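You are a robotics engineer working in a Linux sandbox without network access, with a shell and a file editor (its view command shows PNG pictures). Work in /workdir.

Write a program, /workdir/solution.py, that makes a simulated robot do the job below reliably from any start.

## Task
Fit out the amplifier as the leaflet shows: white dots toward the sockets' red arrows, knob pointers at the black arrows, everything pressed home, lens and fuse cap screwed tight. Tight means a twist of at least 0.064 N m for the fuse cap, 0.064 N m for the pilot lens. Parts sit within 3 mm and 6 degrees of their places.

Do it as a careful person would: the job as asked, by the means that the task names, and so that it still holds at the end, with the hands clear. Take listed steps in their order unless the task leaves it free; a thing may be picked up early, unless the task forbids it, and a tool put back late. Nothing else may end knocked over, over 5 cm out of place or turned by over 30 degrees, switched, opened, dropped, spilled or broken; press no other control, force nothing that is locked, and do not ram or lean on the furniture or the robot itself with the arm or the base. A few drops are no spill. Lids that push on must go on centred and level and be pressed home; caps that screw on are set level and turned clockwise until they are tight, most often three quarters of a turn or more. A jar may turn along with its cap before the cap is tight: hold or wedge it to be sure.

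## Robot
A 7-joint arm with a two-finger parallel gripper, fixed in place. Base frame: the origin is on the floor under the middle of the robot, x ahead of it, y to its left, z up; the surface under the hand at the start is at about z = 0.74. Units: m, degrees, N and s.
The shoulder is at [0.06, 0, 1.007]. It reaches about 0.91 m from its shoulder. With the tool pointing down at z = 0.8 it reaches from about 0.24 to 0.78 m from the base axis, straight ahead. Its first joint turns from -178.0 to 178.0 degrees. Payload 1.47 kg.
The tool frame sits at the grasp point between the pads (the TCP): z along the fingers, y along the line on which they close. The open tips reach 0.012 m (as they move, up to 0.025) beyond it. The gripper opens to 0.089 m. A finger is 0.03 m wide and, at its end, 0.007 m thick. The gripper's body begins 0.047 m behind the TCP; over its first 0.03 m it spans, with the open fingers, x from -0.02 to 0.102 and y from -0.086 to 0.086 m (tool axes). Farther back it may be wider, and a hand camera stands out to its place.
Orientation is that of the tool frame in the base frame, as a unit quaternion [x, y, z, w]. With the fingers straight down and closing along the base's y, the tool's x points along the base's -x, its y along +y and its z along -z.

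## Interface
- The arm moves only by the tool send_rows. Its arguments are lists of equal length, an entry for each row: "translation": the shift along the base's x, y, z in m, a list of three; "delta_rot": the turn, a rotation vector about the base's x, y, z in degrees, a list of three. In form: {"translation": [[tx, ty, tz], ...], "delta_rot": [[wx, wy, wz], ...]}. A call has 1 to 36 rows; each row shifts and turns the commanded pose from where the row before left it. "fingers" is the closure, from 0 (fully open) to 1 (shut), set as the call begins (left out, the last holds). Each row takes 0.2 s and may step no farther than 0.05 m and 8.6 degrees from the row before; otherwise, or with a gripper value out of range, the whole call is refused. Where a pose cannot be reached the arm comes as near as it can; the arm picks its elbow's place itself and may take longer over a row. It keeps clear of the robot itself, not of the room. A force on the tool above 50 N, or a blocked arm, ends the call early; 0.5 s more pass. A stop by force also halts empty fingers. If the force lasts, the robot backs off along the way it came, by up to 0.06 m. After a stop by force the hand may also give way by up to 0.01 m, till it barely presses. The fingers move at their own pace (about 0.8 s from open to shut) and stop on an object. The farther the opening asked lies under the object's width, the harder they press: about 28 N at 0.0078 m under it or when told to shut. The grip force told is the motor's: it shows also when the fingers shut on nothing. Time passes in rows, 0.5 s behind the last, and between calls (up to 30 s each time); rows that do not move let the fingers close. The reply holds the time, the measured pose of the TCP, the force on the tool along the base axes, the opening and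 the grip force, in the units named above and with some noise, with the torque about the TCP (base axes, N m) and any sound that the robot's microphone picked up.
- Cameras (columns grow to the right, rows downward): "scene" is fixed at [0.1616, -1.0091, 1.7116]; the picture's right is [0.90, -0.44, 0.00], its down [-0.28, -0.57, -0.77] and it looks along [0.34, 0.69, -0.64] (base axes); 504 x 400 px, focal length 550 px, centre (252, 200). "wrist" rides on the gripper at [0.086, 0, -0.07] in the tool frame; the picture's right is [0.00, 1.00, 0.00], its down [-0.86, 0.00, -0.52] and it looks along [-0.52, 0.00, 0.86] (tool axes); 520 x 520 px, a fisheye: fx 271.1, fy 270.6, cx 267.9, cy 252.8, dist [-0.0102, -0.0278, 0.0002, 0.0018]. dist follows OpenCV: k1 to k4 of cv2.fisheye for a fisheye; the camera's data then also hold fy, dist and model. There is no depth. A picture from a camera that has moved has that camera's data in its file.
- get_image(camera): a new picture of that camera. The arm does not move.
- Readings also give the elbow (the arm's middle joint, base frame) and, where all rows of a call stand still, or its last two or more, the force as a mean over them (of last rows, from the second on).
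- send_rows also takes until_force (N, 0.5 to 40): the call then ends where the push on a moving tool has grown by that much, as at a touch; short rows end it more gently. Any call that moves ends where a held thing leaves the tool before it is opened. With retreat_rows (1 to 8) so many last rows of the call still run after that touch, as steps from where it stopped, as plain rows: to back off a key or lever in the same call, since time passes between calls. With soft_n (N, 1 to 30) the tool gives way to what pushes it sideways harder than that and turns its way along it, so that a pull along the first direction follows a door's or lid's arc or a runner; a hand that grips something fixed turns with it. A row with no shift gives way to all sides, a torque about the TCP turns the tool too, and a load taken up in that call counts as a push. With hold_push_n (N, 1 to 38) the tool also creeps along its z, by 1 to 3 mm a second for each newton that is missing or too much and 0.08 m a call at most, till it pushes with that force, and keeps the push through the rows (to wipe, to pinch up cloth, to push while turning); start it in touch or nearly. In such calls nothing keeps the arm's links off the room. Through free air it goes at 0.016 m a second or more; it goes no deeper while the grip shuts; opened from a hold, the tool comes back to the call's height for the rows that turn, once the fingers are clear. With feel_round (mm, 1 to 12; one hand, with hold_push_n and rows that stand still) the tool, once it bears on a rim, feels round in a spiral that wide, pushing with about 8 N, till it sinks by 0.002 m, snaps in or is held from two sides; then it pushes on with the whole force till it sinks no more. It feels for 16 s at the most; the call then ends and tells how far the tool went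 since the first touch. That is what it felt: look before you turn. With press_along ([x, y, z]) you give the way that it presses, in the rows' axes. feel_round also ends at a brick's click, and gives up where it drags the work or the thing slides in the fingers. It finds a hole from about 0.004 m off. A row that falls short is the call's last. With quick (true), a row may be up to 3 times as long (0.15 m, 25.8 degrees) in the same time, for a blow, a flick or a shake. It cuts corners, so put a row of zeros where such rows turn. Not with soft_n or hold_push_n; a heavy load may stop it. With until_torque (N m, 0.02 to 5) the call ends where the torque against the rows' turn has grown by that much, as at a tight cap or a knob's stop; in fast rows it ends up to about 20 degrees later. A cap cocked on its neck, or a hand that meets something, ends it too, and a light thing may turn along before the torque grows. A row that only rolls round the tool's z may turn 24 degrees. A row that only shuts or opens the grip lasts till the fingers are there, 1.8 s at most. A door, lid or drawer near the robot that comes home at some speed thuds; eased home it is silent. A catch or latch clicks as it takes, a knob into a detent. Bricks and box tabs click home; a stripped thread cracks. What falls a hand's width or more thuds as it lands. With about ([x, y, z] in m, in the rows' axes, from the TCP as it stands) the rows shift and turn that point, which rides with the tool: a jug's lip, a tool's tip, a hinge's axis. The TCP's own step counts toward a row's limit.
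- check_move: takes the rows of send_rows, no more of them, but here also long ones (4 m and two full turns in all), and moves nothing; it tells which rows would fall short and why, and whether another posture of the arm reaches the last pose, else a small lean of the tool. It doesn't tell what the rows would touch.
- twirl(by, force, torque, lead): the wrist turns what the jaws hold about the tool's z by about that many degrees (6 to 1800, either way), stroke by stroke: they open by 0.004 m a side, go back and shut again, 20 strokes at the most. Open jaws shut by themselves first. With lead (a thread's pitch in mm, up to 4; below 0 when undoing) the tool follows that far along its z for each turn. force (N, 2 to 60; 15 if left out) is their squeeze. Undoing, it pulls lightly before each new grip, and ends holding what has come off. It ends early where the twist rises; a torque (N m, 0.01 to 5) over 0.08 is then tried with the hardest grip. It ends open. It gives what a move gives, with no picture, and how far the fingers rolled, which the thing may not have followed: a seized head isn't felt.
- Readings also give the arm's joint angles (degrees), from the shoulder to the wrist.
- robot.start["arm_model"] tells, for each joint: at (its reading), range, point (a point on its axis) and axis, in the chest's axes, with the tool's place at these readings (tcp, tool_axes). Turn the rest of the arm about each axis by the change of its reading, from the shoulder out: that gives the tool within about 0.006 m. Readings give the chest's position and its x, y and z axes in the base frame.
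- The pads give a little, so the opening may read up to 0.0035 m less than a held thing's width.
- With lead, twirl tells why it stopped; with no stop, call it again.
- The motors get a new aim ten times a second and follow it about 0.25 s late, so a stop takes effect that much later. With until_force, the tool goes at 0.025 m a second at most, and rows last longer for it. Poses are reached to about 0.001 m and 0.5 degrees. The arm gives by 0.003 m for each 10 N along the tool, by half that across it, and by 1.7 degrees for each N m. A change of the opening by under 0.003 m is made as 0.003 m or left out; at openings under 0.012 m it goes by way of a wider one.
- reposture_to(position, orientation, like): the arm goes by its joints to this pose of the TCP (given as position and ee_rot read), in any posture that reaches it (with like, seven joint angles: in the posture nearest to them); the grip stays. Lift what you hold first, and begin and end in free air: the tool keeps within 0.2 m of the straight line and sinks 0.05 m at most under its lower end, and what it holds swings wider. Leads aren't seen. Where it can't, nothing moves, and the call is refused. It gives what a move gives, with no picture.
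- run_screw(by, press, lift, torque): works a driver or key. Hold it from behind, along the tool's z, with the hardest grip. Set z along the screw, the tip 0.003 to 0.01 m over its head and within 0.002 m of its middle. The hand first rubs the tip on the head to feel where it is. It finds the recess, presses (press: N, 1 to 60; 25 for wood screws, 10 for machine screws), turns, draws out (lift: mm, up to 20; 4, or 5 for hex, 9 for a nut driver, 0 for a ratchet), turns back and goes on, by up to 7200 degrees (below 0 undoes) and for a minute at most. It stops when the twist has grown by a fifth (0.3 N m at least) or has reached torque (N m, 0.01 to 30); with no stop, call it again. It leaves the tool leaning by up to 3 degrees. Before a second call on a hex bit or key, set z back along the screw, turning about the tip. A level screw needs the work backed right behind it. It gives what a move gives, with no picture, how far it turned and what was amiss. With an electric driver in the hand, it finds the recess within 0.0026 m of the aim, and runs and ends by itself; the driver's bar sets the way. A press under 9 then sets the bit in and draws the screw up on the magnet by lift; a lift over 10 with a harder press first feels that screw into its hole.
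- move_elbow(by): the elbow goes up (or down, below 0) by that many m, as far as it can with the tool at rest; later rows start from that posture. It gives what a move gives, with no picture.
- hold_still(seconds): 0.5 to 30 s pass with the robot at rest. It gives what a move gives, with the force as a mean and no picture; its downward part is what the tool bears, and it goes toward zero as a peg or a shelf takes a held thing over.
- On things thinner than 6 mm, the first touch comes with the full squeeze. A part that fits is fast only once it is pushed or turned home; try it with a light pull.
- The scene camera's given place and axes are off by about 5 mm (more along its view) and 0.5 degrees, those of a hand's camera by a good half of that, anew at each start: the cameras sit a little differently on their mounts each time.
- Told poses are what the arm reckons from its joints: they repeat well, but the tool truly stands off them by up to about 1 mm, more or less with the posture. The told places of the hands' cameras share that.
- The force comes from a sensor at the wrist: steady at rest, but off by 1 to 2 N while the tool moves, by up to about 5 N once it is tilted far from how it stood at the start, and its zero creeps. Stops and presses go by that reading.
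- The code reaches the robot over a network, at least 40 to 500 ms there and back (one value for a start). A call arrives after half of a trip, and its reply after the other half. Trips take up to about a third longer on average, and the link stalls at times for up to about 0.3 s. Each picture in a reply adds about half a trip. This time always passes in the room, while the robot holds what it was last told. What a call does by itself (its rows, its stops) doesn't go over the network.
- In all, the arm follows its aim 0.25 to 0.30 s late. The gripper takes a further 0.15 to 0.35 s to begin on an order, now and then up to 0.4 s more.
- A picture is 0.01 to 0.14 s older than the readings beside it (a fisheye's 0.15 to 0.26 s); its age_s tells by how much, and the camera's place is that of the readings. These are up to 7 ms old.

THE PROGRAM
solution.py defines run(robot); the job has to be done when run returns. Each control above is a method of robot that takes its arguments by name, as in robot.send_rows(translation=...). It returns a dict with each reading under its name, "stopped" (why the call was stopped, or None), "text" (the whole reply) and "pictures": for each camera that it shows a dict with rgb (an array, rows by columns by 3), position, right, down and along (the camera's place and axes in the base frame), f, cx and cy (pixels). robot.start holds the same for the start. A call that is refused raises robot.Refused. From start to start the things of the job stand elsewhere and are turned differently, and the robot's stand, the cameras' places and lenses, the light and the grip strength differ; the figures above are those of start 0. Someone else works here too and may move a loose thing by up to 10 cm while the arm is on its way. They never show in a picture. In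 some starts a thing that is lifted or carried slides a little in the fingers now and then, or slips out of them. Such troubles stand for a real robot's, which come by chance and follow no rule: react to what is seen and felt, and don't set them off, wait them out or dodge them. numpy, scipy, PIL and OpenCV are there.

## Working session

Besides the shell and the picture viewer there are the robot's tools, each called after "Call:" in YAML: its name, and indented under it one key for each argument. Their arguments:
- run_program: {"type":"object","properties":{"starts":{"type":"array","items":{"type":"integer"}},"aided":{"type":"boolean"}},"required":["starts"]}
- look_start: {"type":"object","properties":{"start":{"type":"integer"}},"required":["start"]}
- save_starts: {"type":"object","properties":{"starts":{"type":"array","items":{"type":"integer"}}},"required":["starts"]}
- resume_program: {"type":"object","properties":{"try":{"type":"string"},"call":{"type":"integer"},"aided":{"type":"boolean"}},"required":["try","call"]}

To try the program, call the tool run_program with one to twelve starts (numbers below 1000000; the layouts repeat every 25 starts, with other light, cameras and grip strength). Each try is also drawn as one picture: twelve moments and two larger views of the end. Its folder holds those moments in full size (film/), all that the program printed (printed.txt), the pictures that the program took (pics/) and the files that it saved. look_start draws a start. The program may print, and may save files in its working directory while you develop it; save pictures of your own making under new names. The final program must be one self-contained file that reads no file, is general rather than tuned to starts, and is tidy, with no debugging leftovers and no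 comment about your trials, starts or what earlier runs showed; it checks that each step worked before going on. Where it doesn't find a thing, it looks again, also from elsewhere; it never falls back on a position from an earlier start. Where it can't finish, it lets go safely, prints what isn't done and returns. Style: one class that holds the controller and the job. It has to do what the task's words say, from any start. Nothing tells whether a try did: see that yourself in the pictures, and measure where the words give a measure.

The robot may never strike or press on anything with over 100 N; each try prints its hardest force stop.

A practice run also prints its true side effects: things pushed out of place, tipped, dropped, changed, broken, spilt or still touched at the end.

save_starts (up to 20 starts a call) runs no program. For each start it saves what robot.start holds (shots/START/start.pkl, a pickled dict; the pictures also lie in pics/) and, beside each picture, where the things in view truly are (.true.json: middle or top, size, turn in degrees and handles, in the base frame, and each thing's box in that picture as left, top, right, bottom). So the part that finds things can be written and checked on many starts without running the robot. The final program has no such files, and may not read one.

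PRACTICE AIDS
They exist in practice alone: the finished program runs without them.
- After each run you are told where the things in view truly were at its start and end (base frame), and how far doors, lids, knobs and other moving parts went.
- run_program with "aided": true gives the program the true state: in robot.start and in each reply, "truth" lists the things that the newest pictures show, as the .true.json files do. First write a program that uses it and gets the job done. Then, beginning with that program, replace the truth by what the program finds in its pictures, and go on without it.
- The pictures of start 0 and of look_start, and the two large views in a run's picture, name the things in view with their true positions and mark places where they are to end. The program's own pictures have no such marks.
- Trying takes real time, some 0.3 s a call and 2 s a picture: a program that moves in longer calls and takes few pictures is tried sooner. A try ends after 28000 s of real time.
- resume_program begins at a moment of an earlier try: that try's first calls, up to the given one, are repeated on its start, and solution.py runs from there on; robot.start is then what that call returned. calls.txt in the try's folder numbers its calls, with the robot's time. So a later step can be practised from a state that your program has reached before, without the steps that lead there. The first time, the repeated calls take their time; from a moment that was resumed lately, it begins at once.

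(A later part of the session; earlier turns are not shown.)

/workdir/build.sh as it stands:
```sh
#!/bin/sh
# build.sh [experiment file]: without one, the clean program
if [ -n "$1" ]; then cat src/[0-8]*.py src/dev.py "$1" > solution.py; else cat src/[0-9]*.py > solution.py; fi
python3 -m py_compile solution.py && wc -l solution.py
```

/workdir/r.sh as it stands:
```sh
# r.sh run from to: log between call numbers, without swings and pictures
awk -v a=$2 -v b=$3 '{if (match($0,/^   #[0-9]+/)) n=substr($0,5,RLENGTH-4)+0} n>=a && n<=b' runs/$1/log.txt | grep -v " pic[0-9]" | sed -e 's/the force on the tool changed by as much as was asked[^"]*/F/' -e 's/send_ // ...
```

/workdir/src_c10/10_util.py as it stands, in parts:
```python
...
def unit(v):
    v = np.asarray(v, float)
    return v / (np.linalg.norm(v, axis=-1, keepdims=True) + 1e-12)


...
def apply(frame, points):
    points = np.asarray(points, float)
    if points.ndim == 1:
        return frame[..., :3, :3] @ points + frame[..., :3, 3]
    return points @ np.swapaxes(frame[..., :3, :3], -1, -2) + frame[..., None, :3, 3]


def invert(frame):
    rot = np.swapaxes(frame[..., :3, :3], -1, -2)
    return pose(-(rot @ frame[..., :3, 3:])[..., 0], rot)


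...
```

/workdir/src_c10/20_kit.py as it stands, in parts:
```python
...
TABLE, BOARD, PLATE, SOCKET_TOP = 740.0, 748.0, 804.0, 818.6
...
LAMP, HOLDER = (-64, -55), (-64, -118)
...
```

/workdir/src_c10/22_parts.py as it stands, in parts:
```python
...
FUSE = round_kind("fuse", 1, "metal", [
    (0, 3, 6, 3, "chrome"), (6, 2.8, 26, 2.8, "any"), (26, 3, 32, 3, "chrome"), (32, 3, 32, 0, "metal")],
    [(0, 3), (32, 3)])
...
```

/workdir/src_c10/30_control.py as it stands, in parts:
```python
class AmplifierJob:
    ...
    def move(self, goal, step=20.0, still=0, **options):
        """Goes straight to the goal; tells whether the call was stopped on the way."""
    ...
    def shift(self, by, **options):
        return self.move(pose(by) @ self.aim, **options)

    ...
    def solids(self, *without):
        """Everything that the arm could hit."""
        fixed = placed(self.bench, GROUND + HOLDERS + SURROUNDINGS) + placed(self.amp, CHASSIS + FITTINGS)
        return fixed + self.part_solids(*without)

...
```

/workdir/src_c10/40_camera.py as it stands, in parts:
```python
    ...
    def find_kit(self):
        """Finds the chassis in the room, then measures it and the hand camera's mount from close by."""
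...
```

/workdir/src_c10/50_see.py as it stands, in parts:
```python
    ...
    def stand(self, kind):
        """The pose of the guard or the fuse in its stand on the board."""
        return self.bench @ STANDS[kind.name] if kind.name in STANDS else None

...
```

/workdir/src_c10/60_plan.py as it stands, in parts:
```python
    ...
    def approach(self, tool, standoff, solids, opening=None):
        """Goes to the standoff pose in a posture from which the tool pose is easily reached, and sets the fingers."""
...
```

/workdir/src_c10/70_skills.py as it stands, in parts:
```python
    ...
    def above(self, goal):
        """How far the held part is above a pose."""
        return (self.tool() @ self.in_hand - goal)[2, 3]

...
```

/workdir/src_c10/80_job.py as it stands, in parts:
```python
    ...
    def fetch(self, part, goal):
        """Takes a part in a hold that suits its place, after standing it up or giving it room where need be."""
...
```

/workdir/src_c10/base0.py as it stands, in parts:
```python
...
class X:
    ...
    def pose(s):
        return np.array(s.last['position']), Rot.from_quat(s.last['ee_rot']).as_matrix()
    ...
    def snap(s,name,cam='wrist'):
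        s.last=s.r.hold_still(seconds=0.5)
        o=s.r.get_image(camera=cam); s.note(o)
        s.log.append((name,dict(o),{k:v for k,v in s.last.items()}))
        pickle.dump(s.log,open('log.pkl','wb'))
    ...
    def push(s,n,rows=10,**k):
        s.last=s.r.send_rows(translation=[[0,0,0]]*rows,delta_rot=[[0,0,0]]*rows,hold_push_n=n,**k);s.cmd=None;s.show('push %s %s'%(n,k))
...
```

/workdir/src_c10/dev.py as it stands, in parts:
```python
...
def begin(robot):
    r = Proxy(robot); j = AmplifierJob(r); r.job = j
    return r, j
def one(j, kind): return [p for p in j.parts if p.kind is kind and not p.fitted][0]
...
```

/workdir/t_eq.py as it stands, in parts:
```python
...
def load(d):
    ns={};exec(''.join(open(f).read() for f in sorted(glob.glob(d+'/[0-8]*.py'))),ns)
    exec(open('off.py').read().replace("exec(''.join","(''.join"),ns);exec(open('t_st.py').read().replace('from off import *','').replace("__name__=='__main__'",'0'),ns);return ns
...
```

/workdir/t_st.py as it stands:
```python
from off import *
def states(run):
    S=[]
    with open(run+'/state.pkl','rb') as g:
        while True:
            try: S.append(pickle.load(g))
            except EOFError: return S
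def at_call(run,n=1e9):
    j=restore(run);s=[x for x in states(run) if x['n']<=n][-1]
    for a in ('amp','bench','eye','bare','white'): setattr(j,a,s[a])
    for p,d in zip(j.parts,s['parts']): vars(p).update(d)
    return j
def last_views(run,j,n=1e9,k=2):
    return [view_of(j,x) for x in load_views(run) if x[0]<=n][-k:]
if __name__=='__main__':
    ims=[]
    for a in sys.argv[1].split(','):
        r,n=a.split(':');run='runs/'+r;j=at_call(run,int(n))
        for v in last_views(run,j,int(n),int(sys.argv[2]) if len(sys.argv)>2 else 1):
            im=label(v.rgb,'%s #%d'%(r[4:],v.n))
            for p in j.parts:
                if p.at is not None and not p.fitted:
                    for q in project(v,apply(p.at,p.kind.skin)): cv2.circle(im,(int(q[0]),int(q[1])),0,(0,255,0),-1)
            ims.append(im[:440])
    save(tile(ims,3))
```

View /workdir/tmp/a.png

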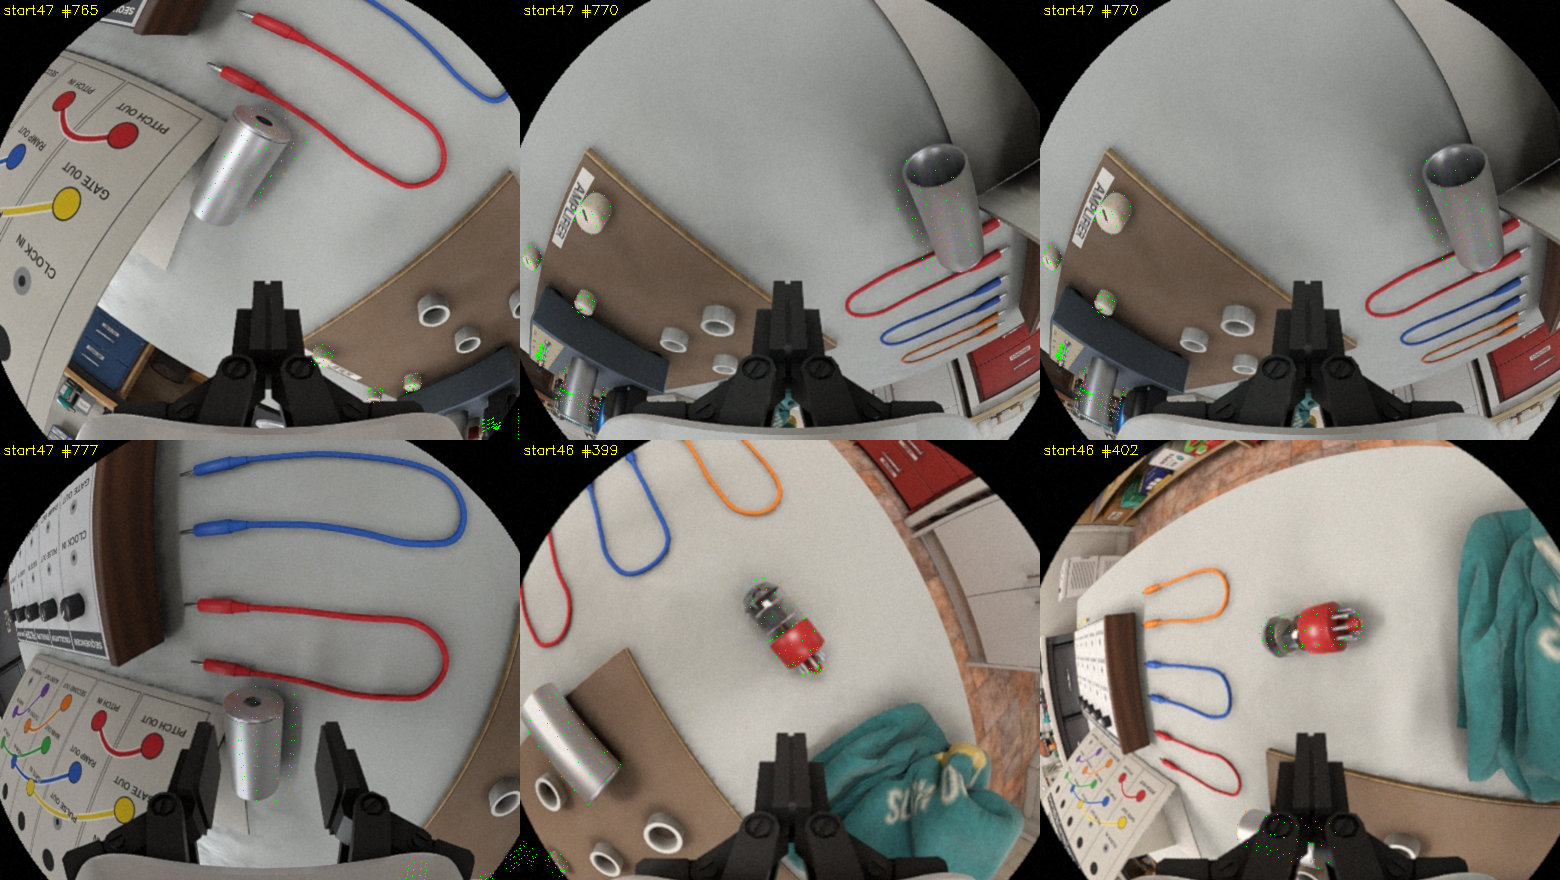

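```bash
cd /workdir && cat src/50_see.py
```

```text
    # ------------------------------------------------------------------------------ finding parts

    def read(self, view):
        """Adds to a view how much each pixel speaks for each material, its edges, and how far it sees freely."""
        if hasattr(view, "votes"):
            return view
        ground = self.backdrop(view)
        smooth = cv2.GaussianBlur(view.rgb, (0, 0), 0.6)
        near = (view.depth > 0) & (view.depth < (2000 if view.dist is None else 500))
        table, board = ground == 0, ground == 1
        for pixels, tint in ((board & near, (0.61, 0.51, 0.43)), (table & near, 1)):
            if pixels.sum() > 4000:
                tints = smooth[pixels][::5]
                brightness = tints.sum(1)
                low, high = np.percentile(brightness, (45, 80))
                self.white = tints[(brightness >= low) & (brightness <= high)].mean(0) / tint
        colour = cv2.transform(np.log(smooth / np.float32(self.white) / 1.04 + 0.04), TO_COLOUR)
        likely = likelihoods(colour, board & near, (smooth.max(2) > 250) & (smooth.min(2) > 200))
        view.bare = np.float32(table & (likely["table"] > 20))

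        # On the plain table, faint edges and anything with much shading may be those of polished metal.
        contrast = colour * np.float32([1, 2.5, 2.5])
        dx, dy = (cv2.Sobel(contrast, cv2.CV_32F, *order, scale=0.125) for order in ((1, 0), (0, 1)))
        gain = cv2.blur(np.float32(1 + 1.65 * table), (3, 3))
        view.slopes = np.dstack([(dx * dx).sum(2), 2 * (dx * dy).sum(2), (dy * dy).sum(2), gain])
        shading = np.hypot(*(cv2.GaussianBlur(slope[..., 0], (0, 0), 1.2) for slope in (dx, dy)))
        dull = 1 - table * (1 - 1 / (1 + (cv2.GaussianBlur(shading, (0, 0), 2) / 0.018) ** 4))

        behind = np.zeros(ground.shape, np.float32)
        for index, (_, _, names) in enumerate(BACKDROPS):
            region = cv2.dilate((ground == index).astype(np.uint8), np.ones((5, 5)))
            behind = np.maximum(behind, region * np.max([likely[name] for name in names], 0))
        view.votes = np.float32([
            likely[name] / (likely[name] + behind * (dull if name == "metal" else 1) + 5 * (name != "any")) - 0.3
            for name in MATERIALS])
        unknown = ground == len(BACKDROPS)  # against an unknown backdrop only the vivid colours tell anything
        view.votes[:3, unknown], view.votes[3:, unknown] = np.maximum(view.votes[:3, unknown], 0), 0
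        return view

    def backdrop(self, view):
        """Adds to a view how far each pixel sees into the empty kit; tells which of the backdrops it shows there."""
        groups = [placed(self.amp if on_chassis else self.bench, solids) for on_chassis, solids, _ in BACKDROPS]
        groups.append(placed(self.bench, SURROUNDINGS))
        view.rays = pixel_rays(view, 2)
        depth, which = cast(view.pose[:3, 3], view.rays, [solid for solids in groups for solid in solids])
        group = np.repeat([*range(len(groups)), len(BACKDROPS)], [len(solids) for solids in groups] + [1])[which]
        view.free = view.depth = enlarge(depth, view) * view.mask
        return enlarge(group.astype(np.uint8), view)

    def hide(self, views, part):
        """Keeps the pixels that show other parts from counting for this one, unless it is well in front of them."""
        solids = self.part_solids(part)
        for view in views:
            depth = cast(view.pose[:3, 3], self.read(view).rays, solids)[0]
            view.free = np.minimum(view.depth, enlarge(depth, view) - 28)

    @staticmethod
    def evidence(kind, poses, view):
        """How much a view speaks for each pose of a part, and how much it could at best."""
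        eye = view.pose[:3, 3]
        if kind.round:
            poses = along(poses[:, :3, 3], poses[:, :3, 2], eye - middle(kind, poses))
        sight = unit(np.einsum("nij,ni->nj", poses[:, :3, :3], eye - middle(kind, poses)))

        def locate(points):
            world = apply(poses, points).astype(np.float32)
            pixels = project(view, world)
            return pixels, sample(view.free, pixels) > np.linalg.norm(world - eye, axis=-1) - 8

        spots, edges = kind.spots, kind.edges
        pixels, seen = locate(spots[:, :3])
        weight = spots[:, 6] * np.where(spots[:, 3:6].any(1), np.maximum(sight @ spots[:, 3:6].T, 0), 1)
        if kind is GUARD:
            ray = apply(invert(poses), eye)[:, None] - spots[:, :3]
            cross = spots[:, :2] + ray[..., :2] * ((100 - spots[:, 2]) / np.maximum(ray[..., 2], 1e-3))[..., None]
            weight *= (spots[:, 2] > 99) | (np.abs(cross) > (68, 22)).any(-1)
        pixels[..., 1] += spots[:, 7] * view.votes.shape[1]
        score = (seen * weight * sample(view.votes.reshape(-1, view.votes.shape[2]), pixels)).sum(1)
        shown = (seen * weight).sum(1) / (weight.sum(1) + 1e-6)

        pixels, seen = locate(edges[:, :3])
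        tangent = project(view, apply(poses, edges[:, :3] + edges[:, 3:6])) - pixels
        facing = np.clip(5 * np.maximum(sight @ edges[:, 6:9].T, sight @ edges[:, 9:12].T), 0, 1)
        length = 4 * facing * edges[:, 12] * np.sqrt(np.maximum(1 - (sight @ edges[:, 3:6].T) ** 2, 0))
        tx, ty = np.moveaxis(unit(tangent), -1, 0)
        slopes = sample(view.slopes, pixels)
        across = np.sqrt(np.maximum(slopes[..., 0] * ty * ty - slopes[..., 1] * tx * ty + slopes[..., 2] * tx * tx, 0))
        if kind.name == "shield":
            across *= slopes[..., 3]
        score += (seen * length * (across / (across + 0.08) - 0.25)).sum(1)
        return score, (0.7 * weight.sum(1) + 0.5 * length.sum(1)) * (0.25 + 0.75 * shown)

    def rate(self, kind, poses, views, support):
        """The evidence for poses of a part, less a forfeit where it would float or sink into its support."""
        score, upright = np.zeros(len(poses)), (lean(poses[:, :3, 2]) < 30) & (kind.standing is not None)
        for looks, which in ((kind.standing, upright), (kind, ~upright)):
            if which.any():
                found, possible = np.sum([self.evidence(looks, poses[which], view) for view in views], 0)
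                score[which] = found / (possible + 1)
        score -= upright * (0.1 + lean(poses[:, :3, 2]) / 100)
        if support:
            resting = along(poses[:, :3, 3], poses[:, :3, 2], -Z) if kind.round else poses
            gaps = distance(apply(resting, kind.skin), support, 5.0)
            upper = kind.skin[:, 2] > kind.height / 2
            low, high = gaps[:, ~upper].min(1), gaps[:, upper].min(1)
            forfeit = (6 * np.maximum(-gaps.min(1) - 0.7, 0)
                       + 2 * np.abs(np.minimum(low, high)) + 0.5 * np.abs(np.maximum(low, high)))
            score -= forfeit / 250
            if kind.round:
                centre = middle(kind, poses)
                raised = centre[:, 2] - self.ground(centre) - kind.radius
                stands = lean(poses[:, :3, 2]) < 20
                if kind.keyed:
                    stands &= np.linalg.norm(poses[:, None, :3, 3] - self.seats(), axis=2).min(1) < 25
                score -= 0.008 * np.clip(raised - 4, 0, 20) * ~stands
        return score

    def refine(self, kind, at, views, support, spread, rounds=12):
        """Improves a pose by random search; the spread is that of shifts along and turns about its own axes."""
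        rng, half = np.random.default_rng(0), pose(kind.height / 2 * Z)
        mean, root, best = np.zeros(6), np.diag(np.asarray(spread, float)), (-np.inf, at)
        for _ in range(rounds):
            noise = rng.standard_normal((24, 6))
            steps = mean + np.vstack([noise, -noise, np.zeros(6)]) @ root.T
            poses = at @ half @ pose(steps[:, :3]) @ turn(steps[:, 3:]) @ invert(half)
            scores = self.rate(kind, poses, views, support)
            order = np.argsort(-scores)[:10]
            if scores[order[0]] > best[0]:
                best = scores[order[0]], poses[order[0]]
            offsets = steps[order] - mean
            values, vectors = np.linalg.eigh(0.3 * root @ root.T + 0.06 * offsets.T @ offsets)
            mean, root = steps[order].mean(0), vectors * np.sqrt(np.maximum(values, 0))
        return best

    def support(self, part):
        """What a part could rest on."""
        fixed = placed(self.bench, GROUND + HOLDERS + BEHIND_LEAFLET) + placed(self.amp, CHASSIS + FITTINGS)
        return fixed + self.part_solids(part)

    def ground(self, points):
        """The height of the table, the board or the chassis under points."""
        kit, amp = apply(invert(self.bench), points), apply(invert(self.amp), points)
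        on_board = (np.abs(kit[..., 0] - 40) < 150) & (np.abs(kit[..., 1]) < 350)
        on_amp = (np.abs(amp[..., 0]) < 95) & (np.abs(amp[..., 1]) < 160)
        return self.bench[2, 3] + np.select([on_amp, on_board], [PLATE, BOARD], TABLE)

    def guesses(self, kind, spot):
        """Rough poses of a part whose key colour shows at a spot."""
        floor = np.array([spot[0], spot[1], self.ground(spot)])
        if kind is GUARD:
            yaw, x, z = grid(np.arange(0, 360, 12), np.arange(-36, 37, 12), (-40, -27, -14))
            lies = turn(X, 90) @ turn(Z, np.array([0, 16, -16, 90])), turn(X, np.array([180]))
            poses = turn(Z, yaw) @ pose(np.stack([x, -z, 0 * x], -1)) @ resting(kind, np.concatenate(lies))[:, None]
            return pose(floor) @ poses.reshape(-1, 4, 4)
        coloured = kind.spots[:, 7] == MATERIALS.index(kind.key)
        key = np.average(kind.spots[coloured, 2], weights=kind.spots[coloured, 6])
        if kind.height > 40:
            slides = (-16, -8, 0, 8, 16) if kind.key in ("blue", "metal") else (0,)
            yaw, tilt, slide = grid(np.arange(0, 360, 12), (90,), slides)
        else:
            tilts = (30, 90) if kind is KNOB else (30, 90, 135, 165)
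            yaw, tilt, slide = grid(np.arange(0, 360, 20), tilts, (kind.height / 2 - key,))
        lying = pose(floor + kind.radius * Z) @ turn(Z, yaw) @ turn(Y, tilt) @ pose(-(key + slide)[:, None] * Z)
        x, y = grid((-6, 0, 6), (-6, 0, 6))
        return np.concatenate([lying, pose(floor + np.stack([x, y, 0 * x], -1))])

    def spots(self, kind, views, centre, reach):
        """Places within reach of the centre where the views show a part's key colour."""
        step = 3
        points = plan_view(pose(centre) @ pose(rot=self.bench[:3, :3]), reach[0], reach[1], step)
        points[..., 2] = self.ground(points) + kind.show
        beside = (points[..., 2] < PLATE - 20 + kind.show) | (max(reach) < 200)
        total, weights, found = 0, 0.05, []
        for view in views:
            pixels, away = project(view, points), view.pose[:3, 3] - points
            span = np.linalg.norm(away, axis=-1)
            weight = (sample(view.free, pixels) > span - 8) * (away[..., 2] / span) ** 6 * (300 / span) ** 2
            votes = view.votes[[MATERIALS.index(kind.key), -1]]
            total, weights = total + weight[..., None] * sample(np.dstack(votes), pixels), weights + weight
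        shares = total / weights[..., None]
        blurred = cv2.GaussianBlur(shares, (0, 0), min(kind.radius, 40) / 2.2 / step)
        if kind is SHIELD.standing:
            blurred = cv2.GaussianBlur(shares, (0, 0), 0.8) - 2 * blurred - 0.6
        for strength in cv2.split(blurred):
            peaks = (strength == cv2.dilate(strength, np.ones((7, 7)))) & (strength > -0.2) & (weights > 0.1) & beside
            found.append(points[peaks][np.argsort(-strength[peaks])])
        return np.vstack([found[0][:6 + 3 * kind.count], found[1][:8 * (kind.height < 40)]])

    def detect(self, part, views, centre, reach, refuted=()):
        """The best pose for a part within reach of the centre, and how well the views bear it out."""
        kind, support, rough = part.kind, self.support(part), []
        self.hide(views, part)
        likely = [at for at in (part.last if part.at is None else part.at, self.stand(kind)) if at is not None
                  and np.abs(apply(invert(pose(centre, self.bench[:3, :3])), middle(kind, at))[:2] / reach).max() < 1]
        if kind.standing:
            likely += [upturned(kind, at) for at in likely]
            likely += [pose(spot - kind.height * Z) for spot in self.spots(kind.standing, views, centre, reach)]
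        guesses = [self.guesses(kind, spot) for spot in self.spots(kind, views, centre, reach)]
        for poses in guesses + [at[None] for at in likely]:
            near = self.nearest(views, middle(kind, poses[0]))
            scores = self.rate(kind, poses, near, None) + 0.2 * (len(poses) == 1)
            for _ in range(3):
                index = scores.argmax()
                rough.append((scores[index], poses[index], near))
                scores[poses[:, :3, 2] @ poses[index, :3, 2] > 0.75] = -9
        over_table = placed(self.bench, [box(*TABLE_TOP, 700, 1000)])
        rough = [(score, at, near) for score, at, near in rough if distance(middle(kind, at)[None], over_table)[0] < 0
                 and all(np.linalg.norm(middle(kind, at) - place) > 35 for place in refuted)]
        rough.sort(key=lambda guess: -guess[0])
        spread = [3, 3, 6 if kind.height > 40 else 3] + [8, 8, 12 * (kind is GUARD)]
        fits = [(*self.refine(kind, at, near, support, spread, 8), near)
                for score, at, near in rough[:12] if score > -1]
        board = placed(self.bench, GROUND[1:])
        fits.sort(key=lambda fit: distance(middle(kind, fit[1])[None], board, 200)[0] / 1200 - fit[0])
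        fits = [fit for fit in fits if np.linalg.norm(middle(kind, fit[1]) - middle(kind, fits[0][1])) < 60]
        fits = [self.polish(kind, at, near, support) for _, at, near in fits[:2 if kind.round else 5]]
        return max(fits, key=lambda fit: fit[0], default=(0, None))

    def stand(self, kind):
        """The pose of the guard or the fuse in its stand on the board."""
        return self.bench @ STANDS[kind.name] if kind.name in STANDS else None

    def seats(self):
        """Where a valve's foot can stand: in the rings on the board and in the sockets."""
        return np.vstack([apply(self.bench, [(x, y, BOARD + 1) for x, y in RINGS]),
                          apply(self.amp, [(x, y, VALVE_FOOT) for x, y in SOCKETS])])

    def polish(self, kind, at, views, support):
        """The best pose near a rough one; a part that seems to stand is taken to stand straight."""
        for size in (5.0, 2.0, 1.0)[kind.round:]:
            score, at = self.refine(kind, at, views, support, size * np.array([1, 1, 1, 3, 3, 3 * (kind is GUARD)]), 14)
        stand = self.stand(kind)
        if stand is not None and np.linalg.norm(middle(kind, at) - middle(kind, stand)) < 12 and lean(at[:3, 2]) < 20:
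            return score, stand
        seats = self.seats()
        apart = np.linalg.norm(seats - at[:3, 3], axis=1)
        if kind.keyed and lean(at[:3, 2]) < 30 and apart.min() < 25:
            return score + 0.08, pose(seats[apart.argmin()])  # a standing valve shows less of its colour
        on_head = kind in (SHIELD, KNOB, CAP) and lean(at[:3, 2]) > 140
        if on_head or (kind.round and lean(at[:3, 2]) < 40):
            foot = middle(kind, at) * [1, 1, 0]
            foot[2] = self.ground(foot) + kind.keyed
            plumb = along(foot, Z, at[:3, 0])
            plumb = upturned(kind, plumb) if on_head else plumb
            plumb_score, plumb = self.refine(kind, plumb, views, support, [1.5, 1.5, 0, 0, 0, 0])
            foot[:2] = plumb[:2, 3]
            rim = self.ground(foot + (kind.radius - 2) * level(np.arange(0.0, 360, 30)))
            allowance = 0.2 if self.on_open_ground(kind, foot, support) else 0.07
            if plumb_score > score - allowance and rim.max() < foot[2] + 1:
                return plumb_score, plumb
        return score, at

    @staticmethod
    def on_open_ground(kind, foot, support):
        """Tells whether a part that stands there has nothing but level ground round its foot."""
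        ring = foot + (kind.radius + 3) * level(np.arange(0.0, 360, 30))
        return np.abs(distance(ring + 3 * Z, support) - 3).max() < 0.5

    @staticmethod
    def nearest(views, point):
        """The views that show a point best."""
        def merit(view):
            away = view.pose[:3, 3] - point
            span = np.linalg.norm(away)
            ring = point + 20 * level(np.arange(0.0, 360, 60)) + 10 * Z
            return (sample(view.depth, project(view, ring)) > span - 45).mean() * away[2] / span ** 2
        ranked = sorted(views, key=merit, reverse=True)
        return [view for view in ranked[:3] if merit(view) >= 0.25 * merit(ranked[0])]

    def survey(self, stations, sought=None):
        """Looks over the bench and takes stock of what lies there, but for the sought part; gives the views."""
        solids, views = self.solids() + placed(self.bench, [box(-500, 500, -600, 600, 600, 855)]), []
        for x, y in stations:
            try:
                views.append(self.look(apply(self.bench, (x, y, BOARD)), 310, solids))
            except RuntimeError:
                continue
        if len(views) < 4:
            raise RuntimeError("the bench can't be looked over")
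        self.take_stock(views, sought)
        return views

    def check_rings(self, views, loose):
        """Finds the valves that stand in the rings on the board."""
        self.hide(views, None)
        for x, y in RINGS:
            at = self.bench @ pose((x, y, BOARD + 1))
            near = self.nearest(views, at[:3, 3])
            rated = [(self.refine(kind, at, near, None, (1, 1, 0, 0, 0, 0), 4)[0], kind)
                     for kind in KINDS if kind.keyed]
            quality, kind = max(rated, key=lambda pair: pair[0])
            for part in [part for part in loose if part.kind is kind and part.at is None and quality > 0.56][:1]:
                part.at, part.quality = at, quality

    def take_stock(self, views, sought=None):
        """The fuse is too small for these views; it is looked for in its stand from close by."""
        loose = [part for part in self.parts if not part.fitted and part.kind is not FUSE and part is not sought]
        for part in loose:
            part.at, part.last = None, part.at
        self.check_rings(views, loose)
        for (centre, reach), least in zip(REGIONS, (0.25, 0.4)):
            for part in loose:
                if part.at is None:
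                    quality, at = self.detect(part, views, apply(self.bench, centre), reach)
                    part.at, part.quality = at if quality > least else None, quality
        x0, x1, y0, _ = TABLE_TOP
        x, y = grid(np.arange(x0 + 110, x1 - 100, 30), np.arange(y0 + 110, 520, 30))
        spots = apply(self.bench, np.stack([x, y, TABLE + 0 * x], -1))
        discs = spots[:, None] + np.vstack([radius * level(np.arange(0.0, 360, 15)) for radius in (15, 30, 45, 60)])
        bare = np.max([sample(view.bare * view.mask, project(view, discs)) for view in views], 0)
        self.bare = spots[bare.mean(1) > 0.97]
```

```bash
cd /workdir && cat src/55_marks.py | sed -n 1,95p; sed -n 1,200p src/40_camera.py | grep -n -A22 "def hide"; python - <<'E'
import pickle,numpy as np
seen={}
with open('runs/028_start47/views.pkl','rb') as f:
    while True:
        try: n,o,_=pickle.load(f)
        except EOFError: break
        for t in o.get('truth') or []:
            seen.setdefault(t['name'],t)
for k,t in seen.items():
    if not any(w in k for w in ('valve','knob','fuse','lens','capac')): print({a:b for a,b in t.items() if a in ('name','centre','size','yaw','tilt','foot_top_z')})
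E
```

```text
    def inspect(self, part):
        """Looks at a loose part from two sides and corrects its pose; gives the views, or None if it isn't there."""
        kind = part.kind
        for _ in range(3):
            target, solids, reach = middle(kind, part.at), self.solids(), 140 + kind.height / 2
            aslant = (kind.keyed or kind is FUSE) and lean(part.at[:3, 2]) < 20
            try:
                views = [self.look(target, reach, solids, 0.7 * aslant * unit(target * [1, 1, 0]) - Z)]
                views.append(self.look(target, reach, solids, apart_from=views))
            except RuntimeError:
                return None
            quality, at = self.detect(part, views, target, (15 + kind.height / 2,) * 2)
            if quality < kind.least:
                quality, at = self.detect(part, views, target, (150, 150))
            if quality < kind.least:
                return None
            swapped = kind is KNOB and at[:3, 2] @ part.at[:3, 2] < -0.5
            part.at, part.quality = upturned(kind, at) if swapped else at, quality
            if np.linalg.norm(middle(kind, at) - target) < 40:
                return views
        return None

    def candidates(self, part):
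        """The poses in which a loose part may be found: its last one, then those that surveys show, best first."""
        if part.at is not None:
            yield part.at
        refuted = []
        for stations in SURVEYS:
            part.at = None
            views = self.survey(stations, part)
            for _ in range(5):
                part.at = None
                fits = [self.detect(part, views, apply(self.bench, centre), reach, refuted)
                        for centre, reach in REGIONS]
                quality, at = max(fits, key=lambda fit: fit[0])
                if quality < 0.15:
                    break
                refuted.append(middle(part.kind, at))
                yield at

    def locate(self, part):
        """Finds a loose part and its neighbours from close by; searches the bench if it is gone."""
        for part.at in self.candidates(part):
            views = self.inspect(part)
            if views:
                self.follow_neighbours(part, views)
                return views
        part.at = None
        raise RuntimeError(f"the {part.kind.name} wasn't found")

    def follow_neighbours(self, part, views):
        for other in self.parts:
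            if other is not part and other.at is not None and not other.fitted and other.kind is not FUSE:
                centre = middle(other.kind, other.at)
                reach = 50 + (other.kind.height + part.kind.height) / 2
                if np.linalg.norm(centre - middle(part.kind, part.at)) < reach:
                    quality, at = self.detect(other, views, centre, (40, 40))
                    if quality > other.kind.least and np.linalg.norm(middle(other.kind, at) - centre) < 50:
                        other.at = at

    def dot_in(self, view, part):
        """The heading of a standing valve's white dot, if the view shows it, and the heading that it is seen from."""
        at = along(part.at[:3, 3], part.at[:3, 2], view.pose[:3, 3] - part.at[:3, 3])
        shifts = np.arange(-2.5, 2.51, 0.1)
        scores = self.rate(part.kind.collar, at @ pose(np.outer(shifts, Y)), [self.read(view)], None)
        at = at @ pose(np.average(shifts, weights=np.exp(40 * (scores - scores.max()))) * Y)
        at = along(at[:3, 3], at[:3, 2], view.pose[:3, 3] - at[:3, 3])
        height, angle = np.meshgrid(np.arange(10, 36.1, 0.4), np.arange(-75, 75.1, 1.5), indexing="ij")
        pixels = project(view, apply(at, 15.5 * level(angle) + height[..., None] * Z))
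        band = sample(view.rgb / np.float32(self.white), pixels).min(2)
        y, x = np.mgrid[-11:12, -11:12] * 0.4
        disc, ring = np.hypot(x, y) < 2.2, (np.hypot(x, y) > 3.7) & (np.hypot(x, y) < 4.6)
        inner = cv2.erode(band, disc.astype(np.uint8))
        outer = cv2.filter2D(band, -1, np.float32(ring / ring.sum()))
        contrast = (inner - outer) / (outer + 0.15) * (np.abs(height - part.kind.dot) < 4) * (np.abs(angle) < 58)
        i, j = np.unravel_index(contrast.argmax(), contrast.shape)
        facing = heading(at[:3, 0])
        if contrast[i, j] < 0.25:
            return None, facing
        near = np.hypot(height - height[i, j], (angle - angle[i, j]) * 0.27) < 4.2
        weight = np.clip(band - (inner[i, j] + outer[i, j]) / 2, 0, inner[i, j] - outer[i, j]) * near
        return facing + np.average(angle, weights=weight), facing

    def look_for_dot(self, part, side):
        """Looks at a standing valve from a heading, and gives what dot_in does."""
        target = apply(part.at, part.kind.dot * Z) + 15 * level(side)
        return self.dot_in(self.look(target, 150, self.solids(), -level(side) - 1.1 * Z, aims=WIDE_AIMS), part)

    def find_dot(self, part):
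        """Looks round a standing valve and turns its pose so that x points to its dot; tells whether that was seen."""
        foot, headings, seen, sightings = part.at[:3, 3], np.arange(0, 360, 10), [], []
        side = heading(self.shoulder - foot)
        for _ in range(7):
            dot, facing = self.look_for_dot(part, side)
{'name': 'amplifier chassis', 'centre': [0.565, -0.12, 0.809], 'size': [0.32, 0.19, 0.122], 'yaw': -90.0, 'tilt': 0, 'foot_top_z': [0.748, 0.87]}
{'name': 'brown kit board', 'centre': [0.605, -0.12, 0.757], 'size': [0.7, 0.3, 0.034], 'yaw': -90.0, 'tilt': 0, 'foot_top_z': [0.74, 0.774]}
{'name': 'red patch lead', 'centre': [0.701, 0.327, 0.742]}
{'name': 'blue patch lead', 'centre': [0.794, 0.327, 0.742]}
{'name': 'amplifier leaflet', 'centre': [0.88, -0.37, 0.873], 'size': [0.42, 0.193, 0.265], 'yaw': -90.0, 'tilt': 0, 'foot_top_z': [0.74, 1.005]}
{'name': 'band t-shirt', 'centre': [0.876, 0.0, 0.775]}
{'name': 'patch chart', 'centre': [0.549, 0.615, 0.873], 'size': [0.42, 0.193, 0.265], 'yaw': 90.0, 'tilt': 0, 'foot_top_z': [0.74, 1.005]}
{'name': 'red plug', 'centre': [0.678, 0.416, 0.745], 'size': [0.01, 0.01, 0.05], 'yaw': -179.0, 'tilt': 90, 'foot_top_z': [0.74, 0.75]}
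```

```bash
cd /workdir && sh r.sh 028_start46 415 424 NOTHING 170; cat t_plan.py; grep -h -A12 "^< plan_nudge \[" runs/02[5-8]_*/log.txt | grep -E "plan_nudge|hold_push|MOVED" | cut -c1-130 | head -40
```

```text
< locate . K[286.5 303. 754.5] tilt 93 head -83.0 q0.78 TRUE d[-0.6 0.7 0.1] tilt 92 yaw -174.0 ft [0.732, 0.778] 
< plan_hop pream hop(inf/0.0 final) lean 92>0 end K[134. 225. 784.] pitch 0 
< plan_escape pream hop(inf/0.0 rest) lean 122>63 end K[-195. -45. 755.] pitch 30 cpu4
> make_room preamp valve call 415
> nudge preamp valve call 415
< plan_nudge [271.4 305.7 784.7] [-27.4 -5.7 0. ]
 #416 t794 swing K[272. 305. 829.] q[ 4 73 2 39 43 40 -26] dq2 
 #417 t795 K[271.7 305.4 829.5] F[-0.3 0.4 -0.1] w0.0/22 g 
 #418 t798 K[271.4 306.1 792.6] F[-0.2 0.5 -0.3] w0.0/22 u4 
 #419 t800 K[271.7 306.1 790.4] F[-0.3 0.5 0.5] w0.0/22 u2.5 S7
 #420 t806 K[244.5 300. 778.1] F[-1. 1.1 4. ] w0.0/21 {'hold_push_n': 4, 'press_along': [0, 0, -1]} 
 #421 t808 K[244.3 299.9 780.9] F[ 0. 0.6 -0.2] w0.0/22 
 #422 t809 K[243.6 299.9 820.6] F[ 0. 0.5 -0.4] w0.0/21 
 #423 t811 swing K[237. 260. 834.] q[ 5 65 1 45 6 48 -60] dq1 
from t_st import *
def sim(j,tag):
    t0=time.time();o=[];txt=[]
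    def take(hop):
        p=hop.part;h=hop.hold;esc=not any((h==x).all() for x in p.kind.usual.holds)
        txt.append('%s%s%.1f/%d>%d%s'%('' if p is cur else '['+p.kind.name[:3]+']','ESC'*esc,hop.cost,lean(-(hop.start@h)[:3,2]),lean(-(hop.end@h)[:3,2]),'s%d'%hop.stroke if hasattr(hop,'stroke') else ''));j.held=p;return True
    def set_down(at):
        k=j.held.kind
        if k in (KNOB,CAP,LENS):
            c=middle(k,at)*[1,1,0];c=c+j.ground(c)*Z
            at=pose(c) if lean(at[:3,2])<30 else pose(c)@resting(k,turn(Z,heading(at[:3,2]))@turn(Y,90))
        j.held.at=at
    def nudge(p):
        tool,sh=j.plan_nudge(p,j.solids(p))
        if tool is None: return False
        p.nudges.append((middle(p.kind,p.at),unit(sh)))
        roll=abs(unit(sh)@p.at[:3,2])<.3;txt.append(('' if p is cur else '['+p.kind.name[:3]+']')+('ROLL' if roll else 'PUSH'));p.at=pose(sh/2 if roll else sh-6*unit(sh))@p.at;return True
    j.take,j.set_down,j.nudge=take,set_down,nudge
    j.examine=lambda p:[0];j.find_dot=lambda p:True;j.pointer_in=lambda v,a:np.random.rand()*360
    done=[p.kind for p in j.parts if p.fitted]
    for k,pl in [(s.kind,s.place) for s in j.steps()[:LAST]]:
        if k in done: done.remove(k);continue
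        cur=[p for p in j.parts if p.kind is k and not p.fitted][0];txt.clear()
        if cur.at is None: txt.append('missing')
        else:
            try: j.fetch(cur,j.amp@pl)
            except RuntimeError as e: txt.append('!!'+str(e)+str(apply(invert(j.amp),middle(k,cur.at)).round()))
        cur.at=j.amp@pl;cur.fitted=True;o.append(k.name[:3]+' '+' '.join(txt))
    print(tag,'%.0fs'%(time.time()-t0),' | '.join(o),flush=True)
def job_of(s):
    if ':' in s:
        r,n=s.split(':');j=at_call('runs/'+r,int(n))
    else:
        j=restore(f'runs/012_start{s}');j.bare=pickle.load(open(f'tmp/bare{s}.pkl','rb'))
        for p,at in zip(j.parts,pickle.load(open(f'tmp/sur{s}.pkl','rb'))): p.at=at
    for p in j.parts: p.nudges,p.failed,p.doubts=[],[],[]
    return j
if __name__=='__main__':
    LAST=int(sys.argv[2]) if len(sys.argv)>2 else 99
    for s in sys.argv[1].split(','): sim(job_of(s),s)
< plan_nudge [  18.9 -182.1  801.9] [ -4.5 -27.6   0. ]
   #339 t639 send_ K[  14.7 -210.4  801.1] F[-0.7  0.   3.4] w0.0/23 {'hold_push_n': 4, 'press_along': [0, 0, -1]} 
MOVED power valve [   9.8 -195.4  762.6] tilt 91 yaw -96.0 call 344
< plan_nudge [120.5 -79.  808.6] [-28.    0.6   0. ]
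   #53 t122 send_ K[147.6 -80.9 807.5] F[0.4 1.2 3.4] w0.0/23 {'hold_push_n': 4, 'press_along': [0, 0, -1]} 
MOVED rectifier valve [125.5 -51.2 766.4] tilt 86 yaw -4.0 call 59
< plan_nudge [204.5 -35.8 773.6] [ 0.3 26.   0. ]
MOVED power valve [ 202.8 -120.   755.4] tilt 91 yaw 2.0 call 432
< plan_nudge [ 208.3 -134.3  793.4] [28.  -0.8  0. ]
   #441 t824 send_ K[ 179.8 -133.5  788.2] F[1.  0.1 1.1] w0.0/22 {'hold_push_n': 4, 'press_along': [0, 0, -1]} 
< plan_nudge [ 205.1 -176.3  773.4] [  0.4 -26.   -0. ]
< plan_nudge [ 208.4 -111.5  793. ] [28.   0.1 -0. ]
   #471 t892 send_ K[ 179.4 -111.8  805.3] F[ 0.1 -0.6  3.8] w0.0/23 {'hold_push_n': 4, 'press_along': [0, 0, -1]} 
MOVED power valve [205.8 -92.  755.4] tilt 91 yaw 0.0 call 476
< plan_nudge [ 205.6 -147.8  773.8] [  0.4 -51.   -0. ]
MOVED power valve [205.9 -40.  755.4] tilt 91 yaw -4.0 call 491
< plan_nudge [  31.  -185.1  809.7] [  3.3 -27.8   0. ]
   #54 t126 send_ K[  34.5 -212.4  809.9] F[-1.2  0.8  4.3] w0.0/22 {'hold_push_n': 4, 'press_along': [0, 0, -1]} 
MOVED rectifier valve [  55.3 -185.9  765.3] tilt 86 yaw -79.0 call 59
< plan_nudge [272.9 306.7 785. ] [-27.7  -3.9   0. ]
   #235 t484 send_ K[245.7 302.4 779.7] F[-0.1 -0.2  3.1] w0.0/18 {'hold_push_n': 4, 'press_along': [0, 0, -1]} 
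MOVED preamp valve [277.3 299.9 754.9] tilt 93 yaw -173.0 call 240
< plan_nudge [223.4 224.1 792.9] [-16.5  22.6   0. ]
   #128 t276 send_ K[206.8 246.5 784.9] F[-2.4 -0.2  4.1] w0.0/23 {'hold_push_n': 4, 'press_along': [0, 0, -1]} 
MOVED plug-in capacitor [228.4 223.  755.8] tilt 90 yaw -51.0 call 133
< plan_nudge [ 138.6 -186.6  780.6] [-25.9  -1.8  -0. ]
MOVED power valve [  53.3 -190.8  762.6] tilt 91 yaw -103.0 call 460
< plan_nudge [  83.3 -183.5  801. ] [ -1. -28.   0.]
   #370 t735 send_ K[  82.1 -211.9  798.7] F[-0.5 -1.4  3.5] w0.0/23 {'hold_push_n': 4, 'press_along': [0, 0, -1]} 
MOVED power valve [  68.1 -193.   762.8] tilt 91 yaw 91.0 call 375
< plan_nudge [118.  -60.2 808.4] [-28.   -0.1   0. ]
   #53 t115 send_ K[145.5 -59.3 809. ] F[ 0.2 -1.1  4.6] w0.0/20 {'hold_push_n': 4, 'press_along': [0, 0, -1]} 
MOVED rectifier valve [141.5 -51.5 766. ] tilt 86 yaw -35.0 call 58
< plan_nudge [206.  -35.2 774.1] [ 0.8 26.   0. ]
MOVED power valve [ 202.4 -118.9  755. ] tilt 91 yaw 2.0 call 440
< plan_nudge [206.4 -59.  773.7] [ 0.9 26.  -0. ]
< plan_nudge [ 204.2 -199.3  774.1] [  0.7 -26.   -0. ]
MOVED power valve [ 202.4 -115.9  755. ] tilt 91 yaw 2.0 call 471
< plan_nudge [ 206.6 -178.9  772.9] [ -0.9 -26.   -0. ]
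MOVED power valve [203.4 -96.9 755. ] tilt 91 yaw 3.0 call 485
```

```bash
cd /workdir && cat exp/full.py && cat > exp/fuse.py <<'E'
def run(robot):
    r, j = begin(robot)
    j.find_kit()
    part = one(j, FUSE); part.at = j.stand(FUSE)
    j.bare = apply(j.bench, [(-200, y, TABLE) for y in (-100, 50, 200)])
    goal = j.amp @ pose((*HOLDER, 806))
    hop = j.fetch(part, goal); goal = hop.end
    tool = goal @ invert(j.in_hand); across = unit(tool[:3, 1] * [1, 1, 0]); way = np.cross(Z, across)
    j.approach(tool, pose(47 * Z) @ tool, j.solids())
    out = []
    for b in (0, 1.2, -1.2):
        line = []
        for a in (0, -1, 1, -2, 2):
            at = pose(a * way + b * across) @ tool
            j.move(pose(23 * Z) @ at, step=5)
            j.move(pose(-6 * Z) @ at, step=1.2, until_force=4)
            h0 = j.above(goal)
            if h0 > 12: j.push(8, h0 - 6)
            h1 = j.above(goal); d = (j.tool() - tool)[:3, 3]
            txt = '%+d: %.1f>%.1f (%.1f,%.1f)' % (a, h0, h1, d @ way, d @ across)
            if h1 < 12 and a in (0, 2):
                here = j.aim
                for s in (1, -1):
                    st = j.move(pose(3 * s * way + Z) @ here, step=0.5, until_force=2.5); txt += ' %s%.1f' % ('S' if st else 'f', (j.tool() - here)[:3, 3] @ way)
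                j.move(here, step=1)
            j.shift((24 - j.above(goal)) * Z, step=4)
            line.append(txt)
        j.snap(); t = [t for t in r.truth if 'cartridge' in t['name']]
        print(b, ' | '.join(line), 'tilt', t and t[0].get('tilt'))
E
sh build.sh exp/fuse.py
```

```text
def run(robot):
    r, j = begin(robot)
    fk = j.find_kit
    def find():
        fk(); pickle.dump((j.amp, j.eye), open('cal.pkl', 'wb')); log('KIT', j.amp[:3, 3], heading(j.amp[:, 0]))
    j.find_kit = find
    try:
        j.work()
        for y in (70, -70): j.look(apply(j.amp, (-20, y, PLATE + 30)), 230, j.solids(), 0.5 * j.amp[:3, 0] - Z)
    except Exception:
        log(traceback.format_exc()[-900:])
    state(j); log('CPU', time.process_time(), 'RSS', __import__('resource').getrusage(0).ru_maxrss // 1000)
2184 solution.py
```

Call:
run_program:
  starts: [43,41]
  aided: true

```text
start 43: the program crashed; ended at 74 s after 44 calls; force stops 0; side effects: none; picture: runs/033_start43/film.png
truly, at the start (base frame, m): plug-in capacitor middle [0.738, 0.223, 0.765], turned -168.0 degrees; rectifier valve middle [0.716, 0.077, 0.766], turned 103.0 degrees; preamp valve middle [0.78, 0.393, 0.758], turned 105.0 degrees; preamp valve middle [0.583, 0.371, 0.763], turned -161.0 degrees; power valve middle [0.739, -0.009, 0.763], turned -152.0 degrees; power valve middle [0.536, -0.204, 0.763], turned 18.0 degrees; valve shield middle [0.468, 0.352, 0.768], turned 170.0 degrees; valve shield middle [0.695, 0.455, 0.759], turned 75.0 degrees; valve guard middle [0.618, -0.169, 0.777], turned -47.0 degrees; fuse cap middle [0.477, -0.193, 0.76], turned 127.0 degrees; pilot lens middle [0.47, -0.257, 0.757], turned 156.0 degrees; pointer knob middle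 [0.55, 0.29, 0.756], turned -65.0 degrees; pointer knob middle [0.469, 0.277, 0.756], turned -47.0 degrees; pointer knob middle [0.491, 0.442, 0.749], turned -36.0 degrees
truly, at the end (base frame, m): cartridge fuse middle [0.49, -0.13, 0.764], turned -90.0 degrees; plug-in capacitor middle [0.738, 0.223, 0.765], turned -168.0 degrees; rectifier valve middle [0.716, 0.077, 0.766], turned 103.0 degrees; preamp valve middle [0.78, 0.393, 0.758], turned 105.0 degrees; preamp valve middle [0.583, 0.371, 0.763], turned -161.0 degrees; power valve middle [0.74, -0.009, 0.763], turned -152.0 degrees; power valve middle [0.536, -0.204, 0.763], turned 18.0 degrees; valve shield middle [0.468, 0.352, 0.768], turned 170.0 degrees; valve shield middle [0.695, 0.455, 0.759], turned 75.0 degrees; valve guard middle [0.618, -0.169, 0.777], turned -47.0 degrees; fuse cap middle [0.477, -0.193, 0.76], turned 127.0 degrees; pilot lens middle [0.47, -0.257, 0.757], turned 156.0 degrees; pointer knob middle [0.55, 0.29, 0.756], turned -65.0 degrees; pointer knob middle [0.469, 0.277, 0.756], turned -47.0 degrees; pointer knob middle [0.491, 0.442, 0.749], turned -36.0 degrees; amplifier chassis middle [0.565, 0.08, 0.809], turned -90.0 degrees
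Traceback (most recent call last):
  File "solution.py", line 2162, in run
    hop = j.fetch(part, goal); goal = hop.end
  File "solution.py", line 1867, in fetch
    elif self.take(hop):
         ~~~~~~~~~^^^^^
  File "solution.py", line 2122, in g
    try: o = f(j, *a, **k)
             ~^^^^^^^^^^^^
  File "solution.py", line 1601, in take
    raise RuntimeError(f"the fingers met something on their way to the {kind.name}")
RuntimeError: the fingers met something on their way to the fuse

start 41: the program crashed; ended at 131 s after 75 calls; force stops 0; side effects: none; picture: runs/033_start41/film.png
truly, at the start (base frame, m): plug-in capacitor middle [0.707, 0.263, 0.764], turned 140.0 degrees; rectifier valve middle [0.667, -0.152, 0.765], turned 5.0 degrees; preamp valve middle [0.599, 0.283, 0.763], turned -168.0 degrees; preamp valve middle [0.548, 0.43, 0.763], turned 121.0 degrees; power valve middle [0.691, 0.02, 0.763], turned 147.0 degrees; power valve middle [0.664, -0.348, 0.755], turned -38.0 degrees; valve shield middle [0.657, 0.443, 0.765], turned 174.0 degrees; valve shield middle [0.705, 0.36, 0.767], turned -150.0 degrees; valve guard middle [0.64, -0.225, 0.798], turned 0.0 degrees; fuse cap middle [0.527, -0.159, 0.76], turned 42.0 degrees; pilot lens middle [0.534, -0.234, 0.757], turned 37.0 degrees; pointer knob middle [0.55, 0.29, 0.756], turned -65.0 degrees; pointer knob middle [0.505, 0.303, 0.756], turned 92.0 degrees; pointer knob middle [0.498, 0.38, 0.756], turned 38.0 degrees; amplifier chassis middle [0.565, 0.08, 0.809], turned -90.0 degrees; brown kit board middle [0.605, 0.08, 0.757], turned -90.0 degrees
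truly, at the end (base frame, m): cartridge fuse middle [0.49, -0.13, 0.764], turned -90.0 degrees; plug-in capacitor middle [0.707, 0.263, 0.764], turned 140.0 degrees; rectifier valve middle [0.667, -0.152, 0.765], turned 5.0 degrees; preamp valve middle [0.599, 0.283, 0.763], turned -168.0 degrees; preamp valve middle [0.548, 0.43, 0.763], turned 121.0 degrees; power valve middle [0.691, 0.02, 0.763], turned 147.0 degrees; power valve middle [0.664, -0.348, 0.755], turned -38.0 degrees; valve shield middle [0.657, 0.443, 0.765], turned 174.0 degrees; valve shield middle [0.705, 0.36, 0.767], turned -150.0 degrees; valve guard middle [0.64, -0.225, 0.798], turned 0.0 degrees; fuse cap middle [0.527, -0.159, 0.76], turned 42.0 degrees; pilot lens middle [0.534, -0.234, 0.757], turned 37.0 degrees; pointer knob middle [0.55, 0.29, 0.756], turned -65.0 degrees; pointer knob middle [0.505, 0.303, 0.756], turned 92.0 degrees; pointer knob middle [0.498, 0.38, 0.756], turned 38.0 degrees; amplifier chassis middle [0.565, 0.08, 0.809], turned -90.0 degrees
Traceback (most recent call last):
  File "solution.py", line 2162, in run
    hop = j.fetch(part, goal); goal = hop.end
  File "solution.py", line 1866, in fetch
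    self.make_room(part)
    ~~~~~~~~~~~~~~^^^^^^
  File "solution.py", line 2122, in g
    try: o = f(j, *a, **k)
             ~^^^^^^^^^^^^
  File "solution.py", line 1840, in make_room
    raise RuntimeError(f"no way to take the {part.kind.name}")
RuntimeError: no way to take the fuse
```

```bash
cd /workdir && grep -E "^[<>!]" runs/033_start41/log.txt | cut -c1-150 | head; sed -i 's/    j.find_kit()/    j.find_kit(); j.first_look()/; /j.bare = apply/d' exp/fuse.py && sh build.sh exp/fuse.py
```

```text
< press -1.03 set() 
> survey . fuse call 44
< survey . gua[  75 -305]0.70 cap[142 183]0.84 pre[ 34 203]0.82 pre[-19 349]0.82 rec[ 104 -232]0.80 shi[140 280]0.88 shi[ 92 365]0.82 kno[-67 300]1.01
< locate . K[ -61.5 -118.4  812.1] tilt 164 head 159.9 q0.74 TRUE d[-13.5 -90.9 -48.5] tilt 0 yaw -90.0 ft [0.748, 0.78] cpu29
< plan_hop fuse hop(inf/0.0 final) lean 163>0 end K[ -64. -118.  822.] pitch 0  
< plan_escape fuse hop(inf/0.0 rest) lean 165>60 end K[-195.  255.  743.] pitch 30  
> make_room fuse call 75
> nudge fuse call 75
< plan_nudge None None
! make_room no way to take the fuse
2183 solution.py
```

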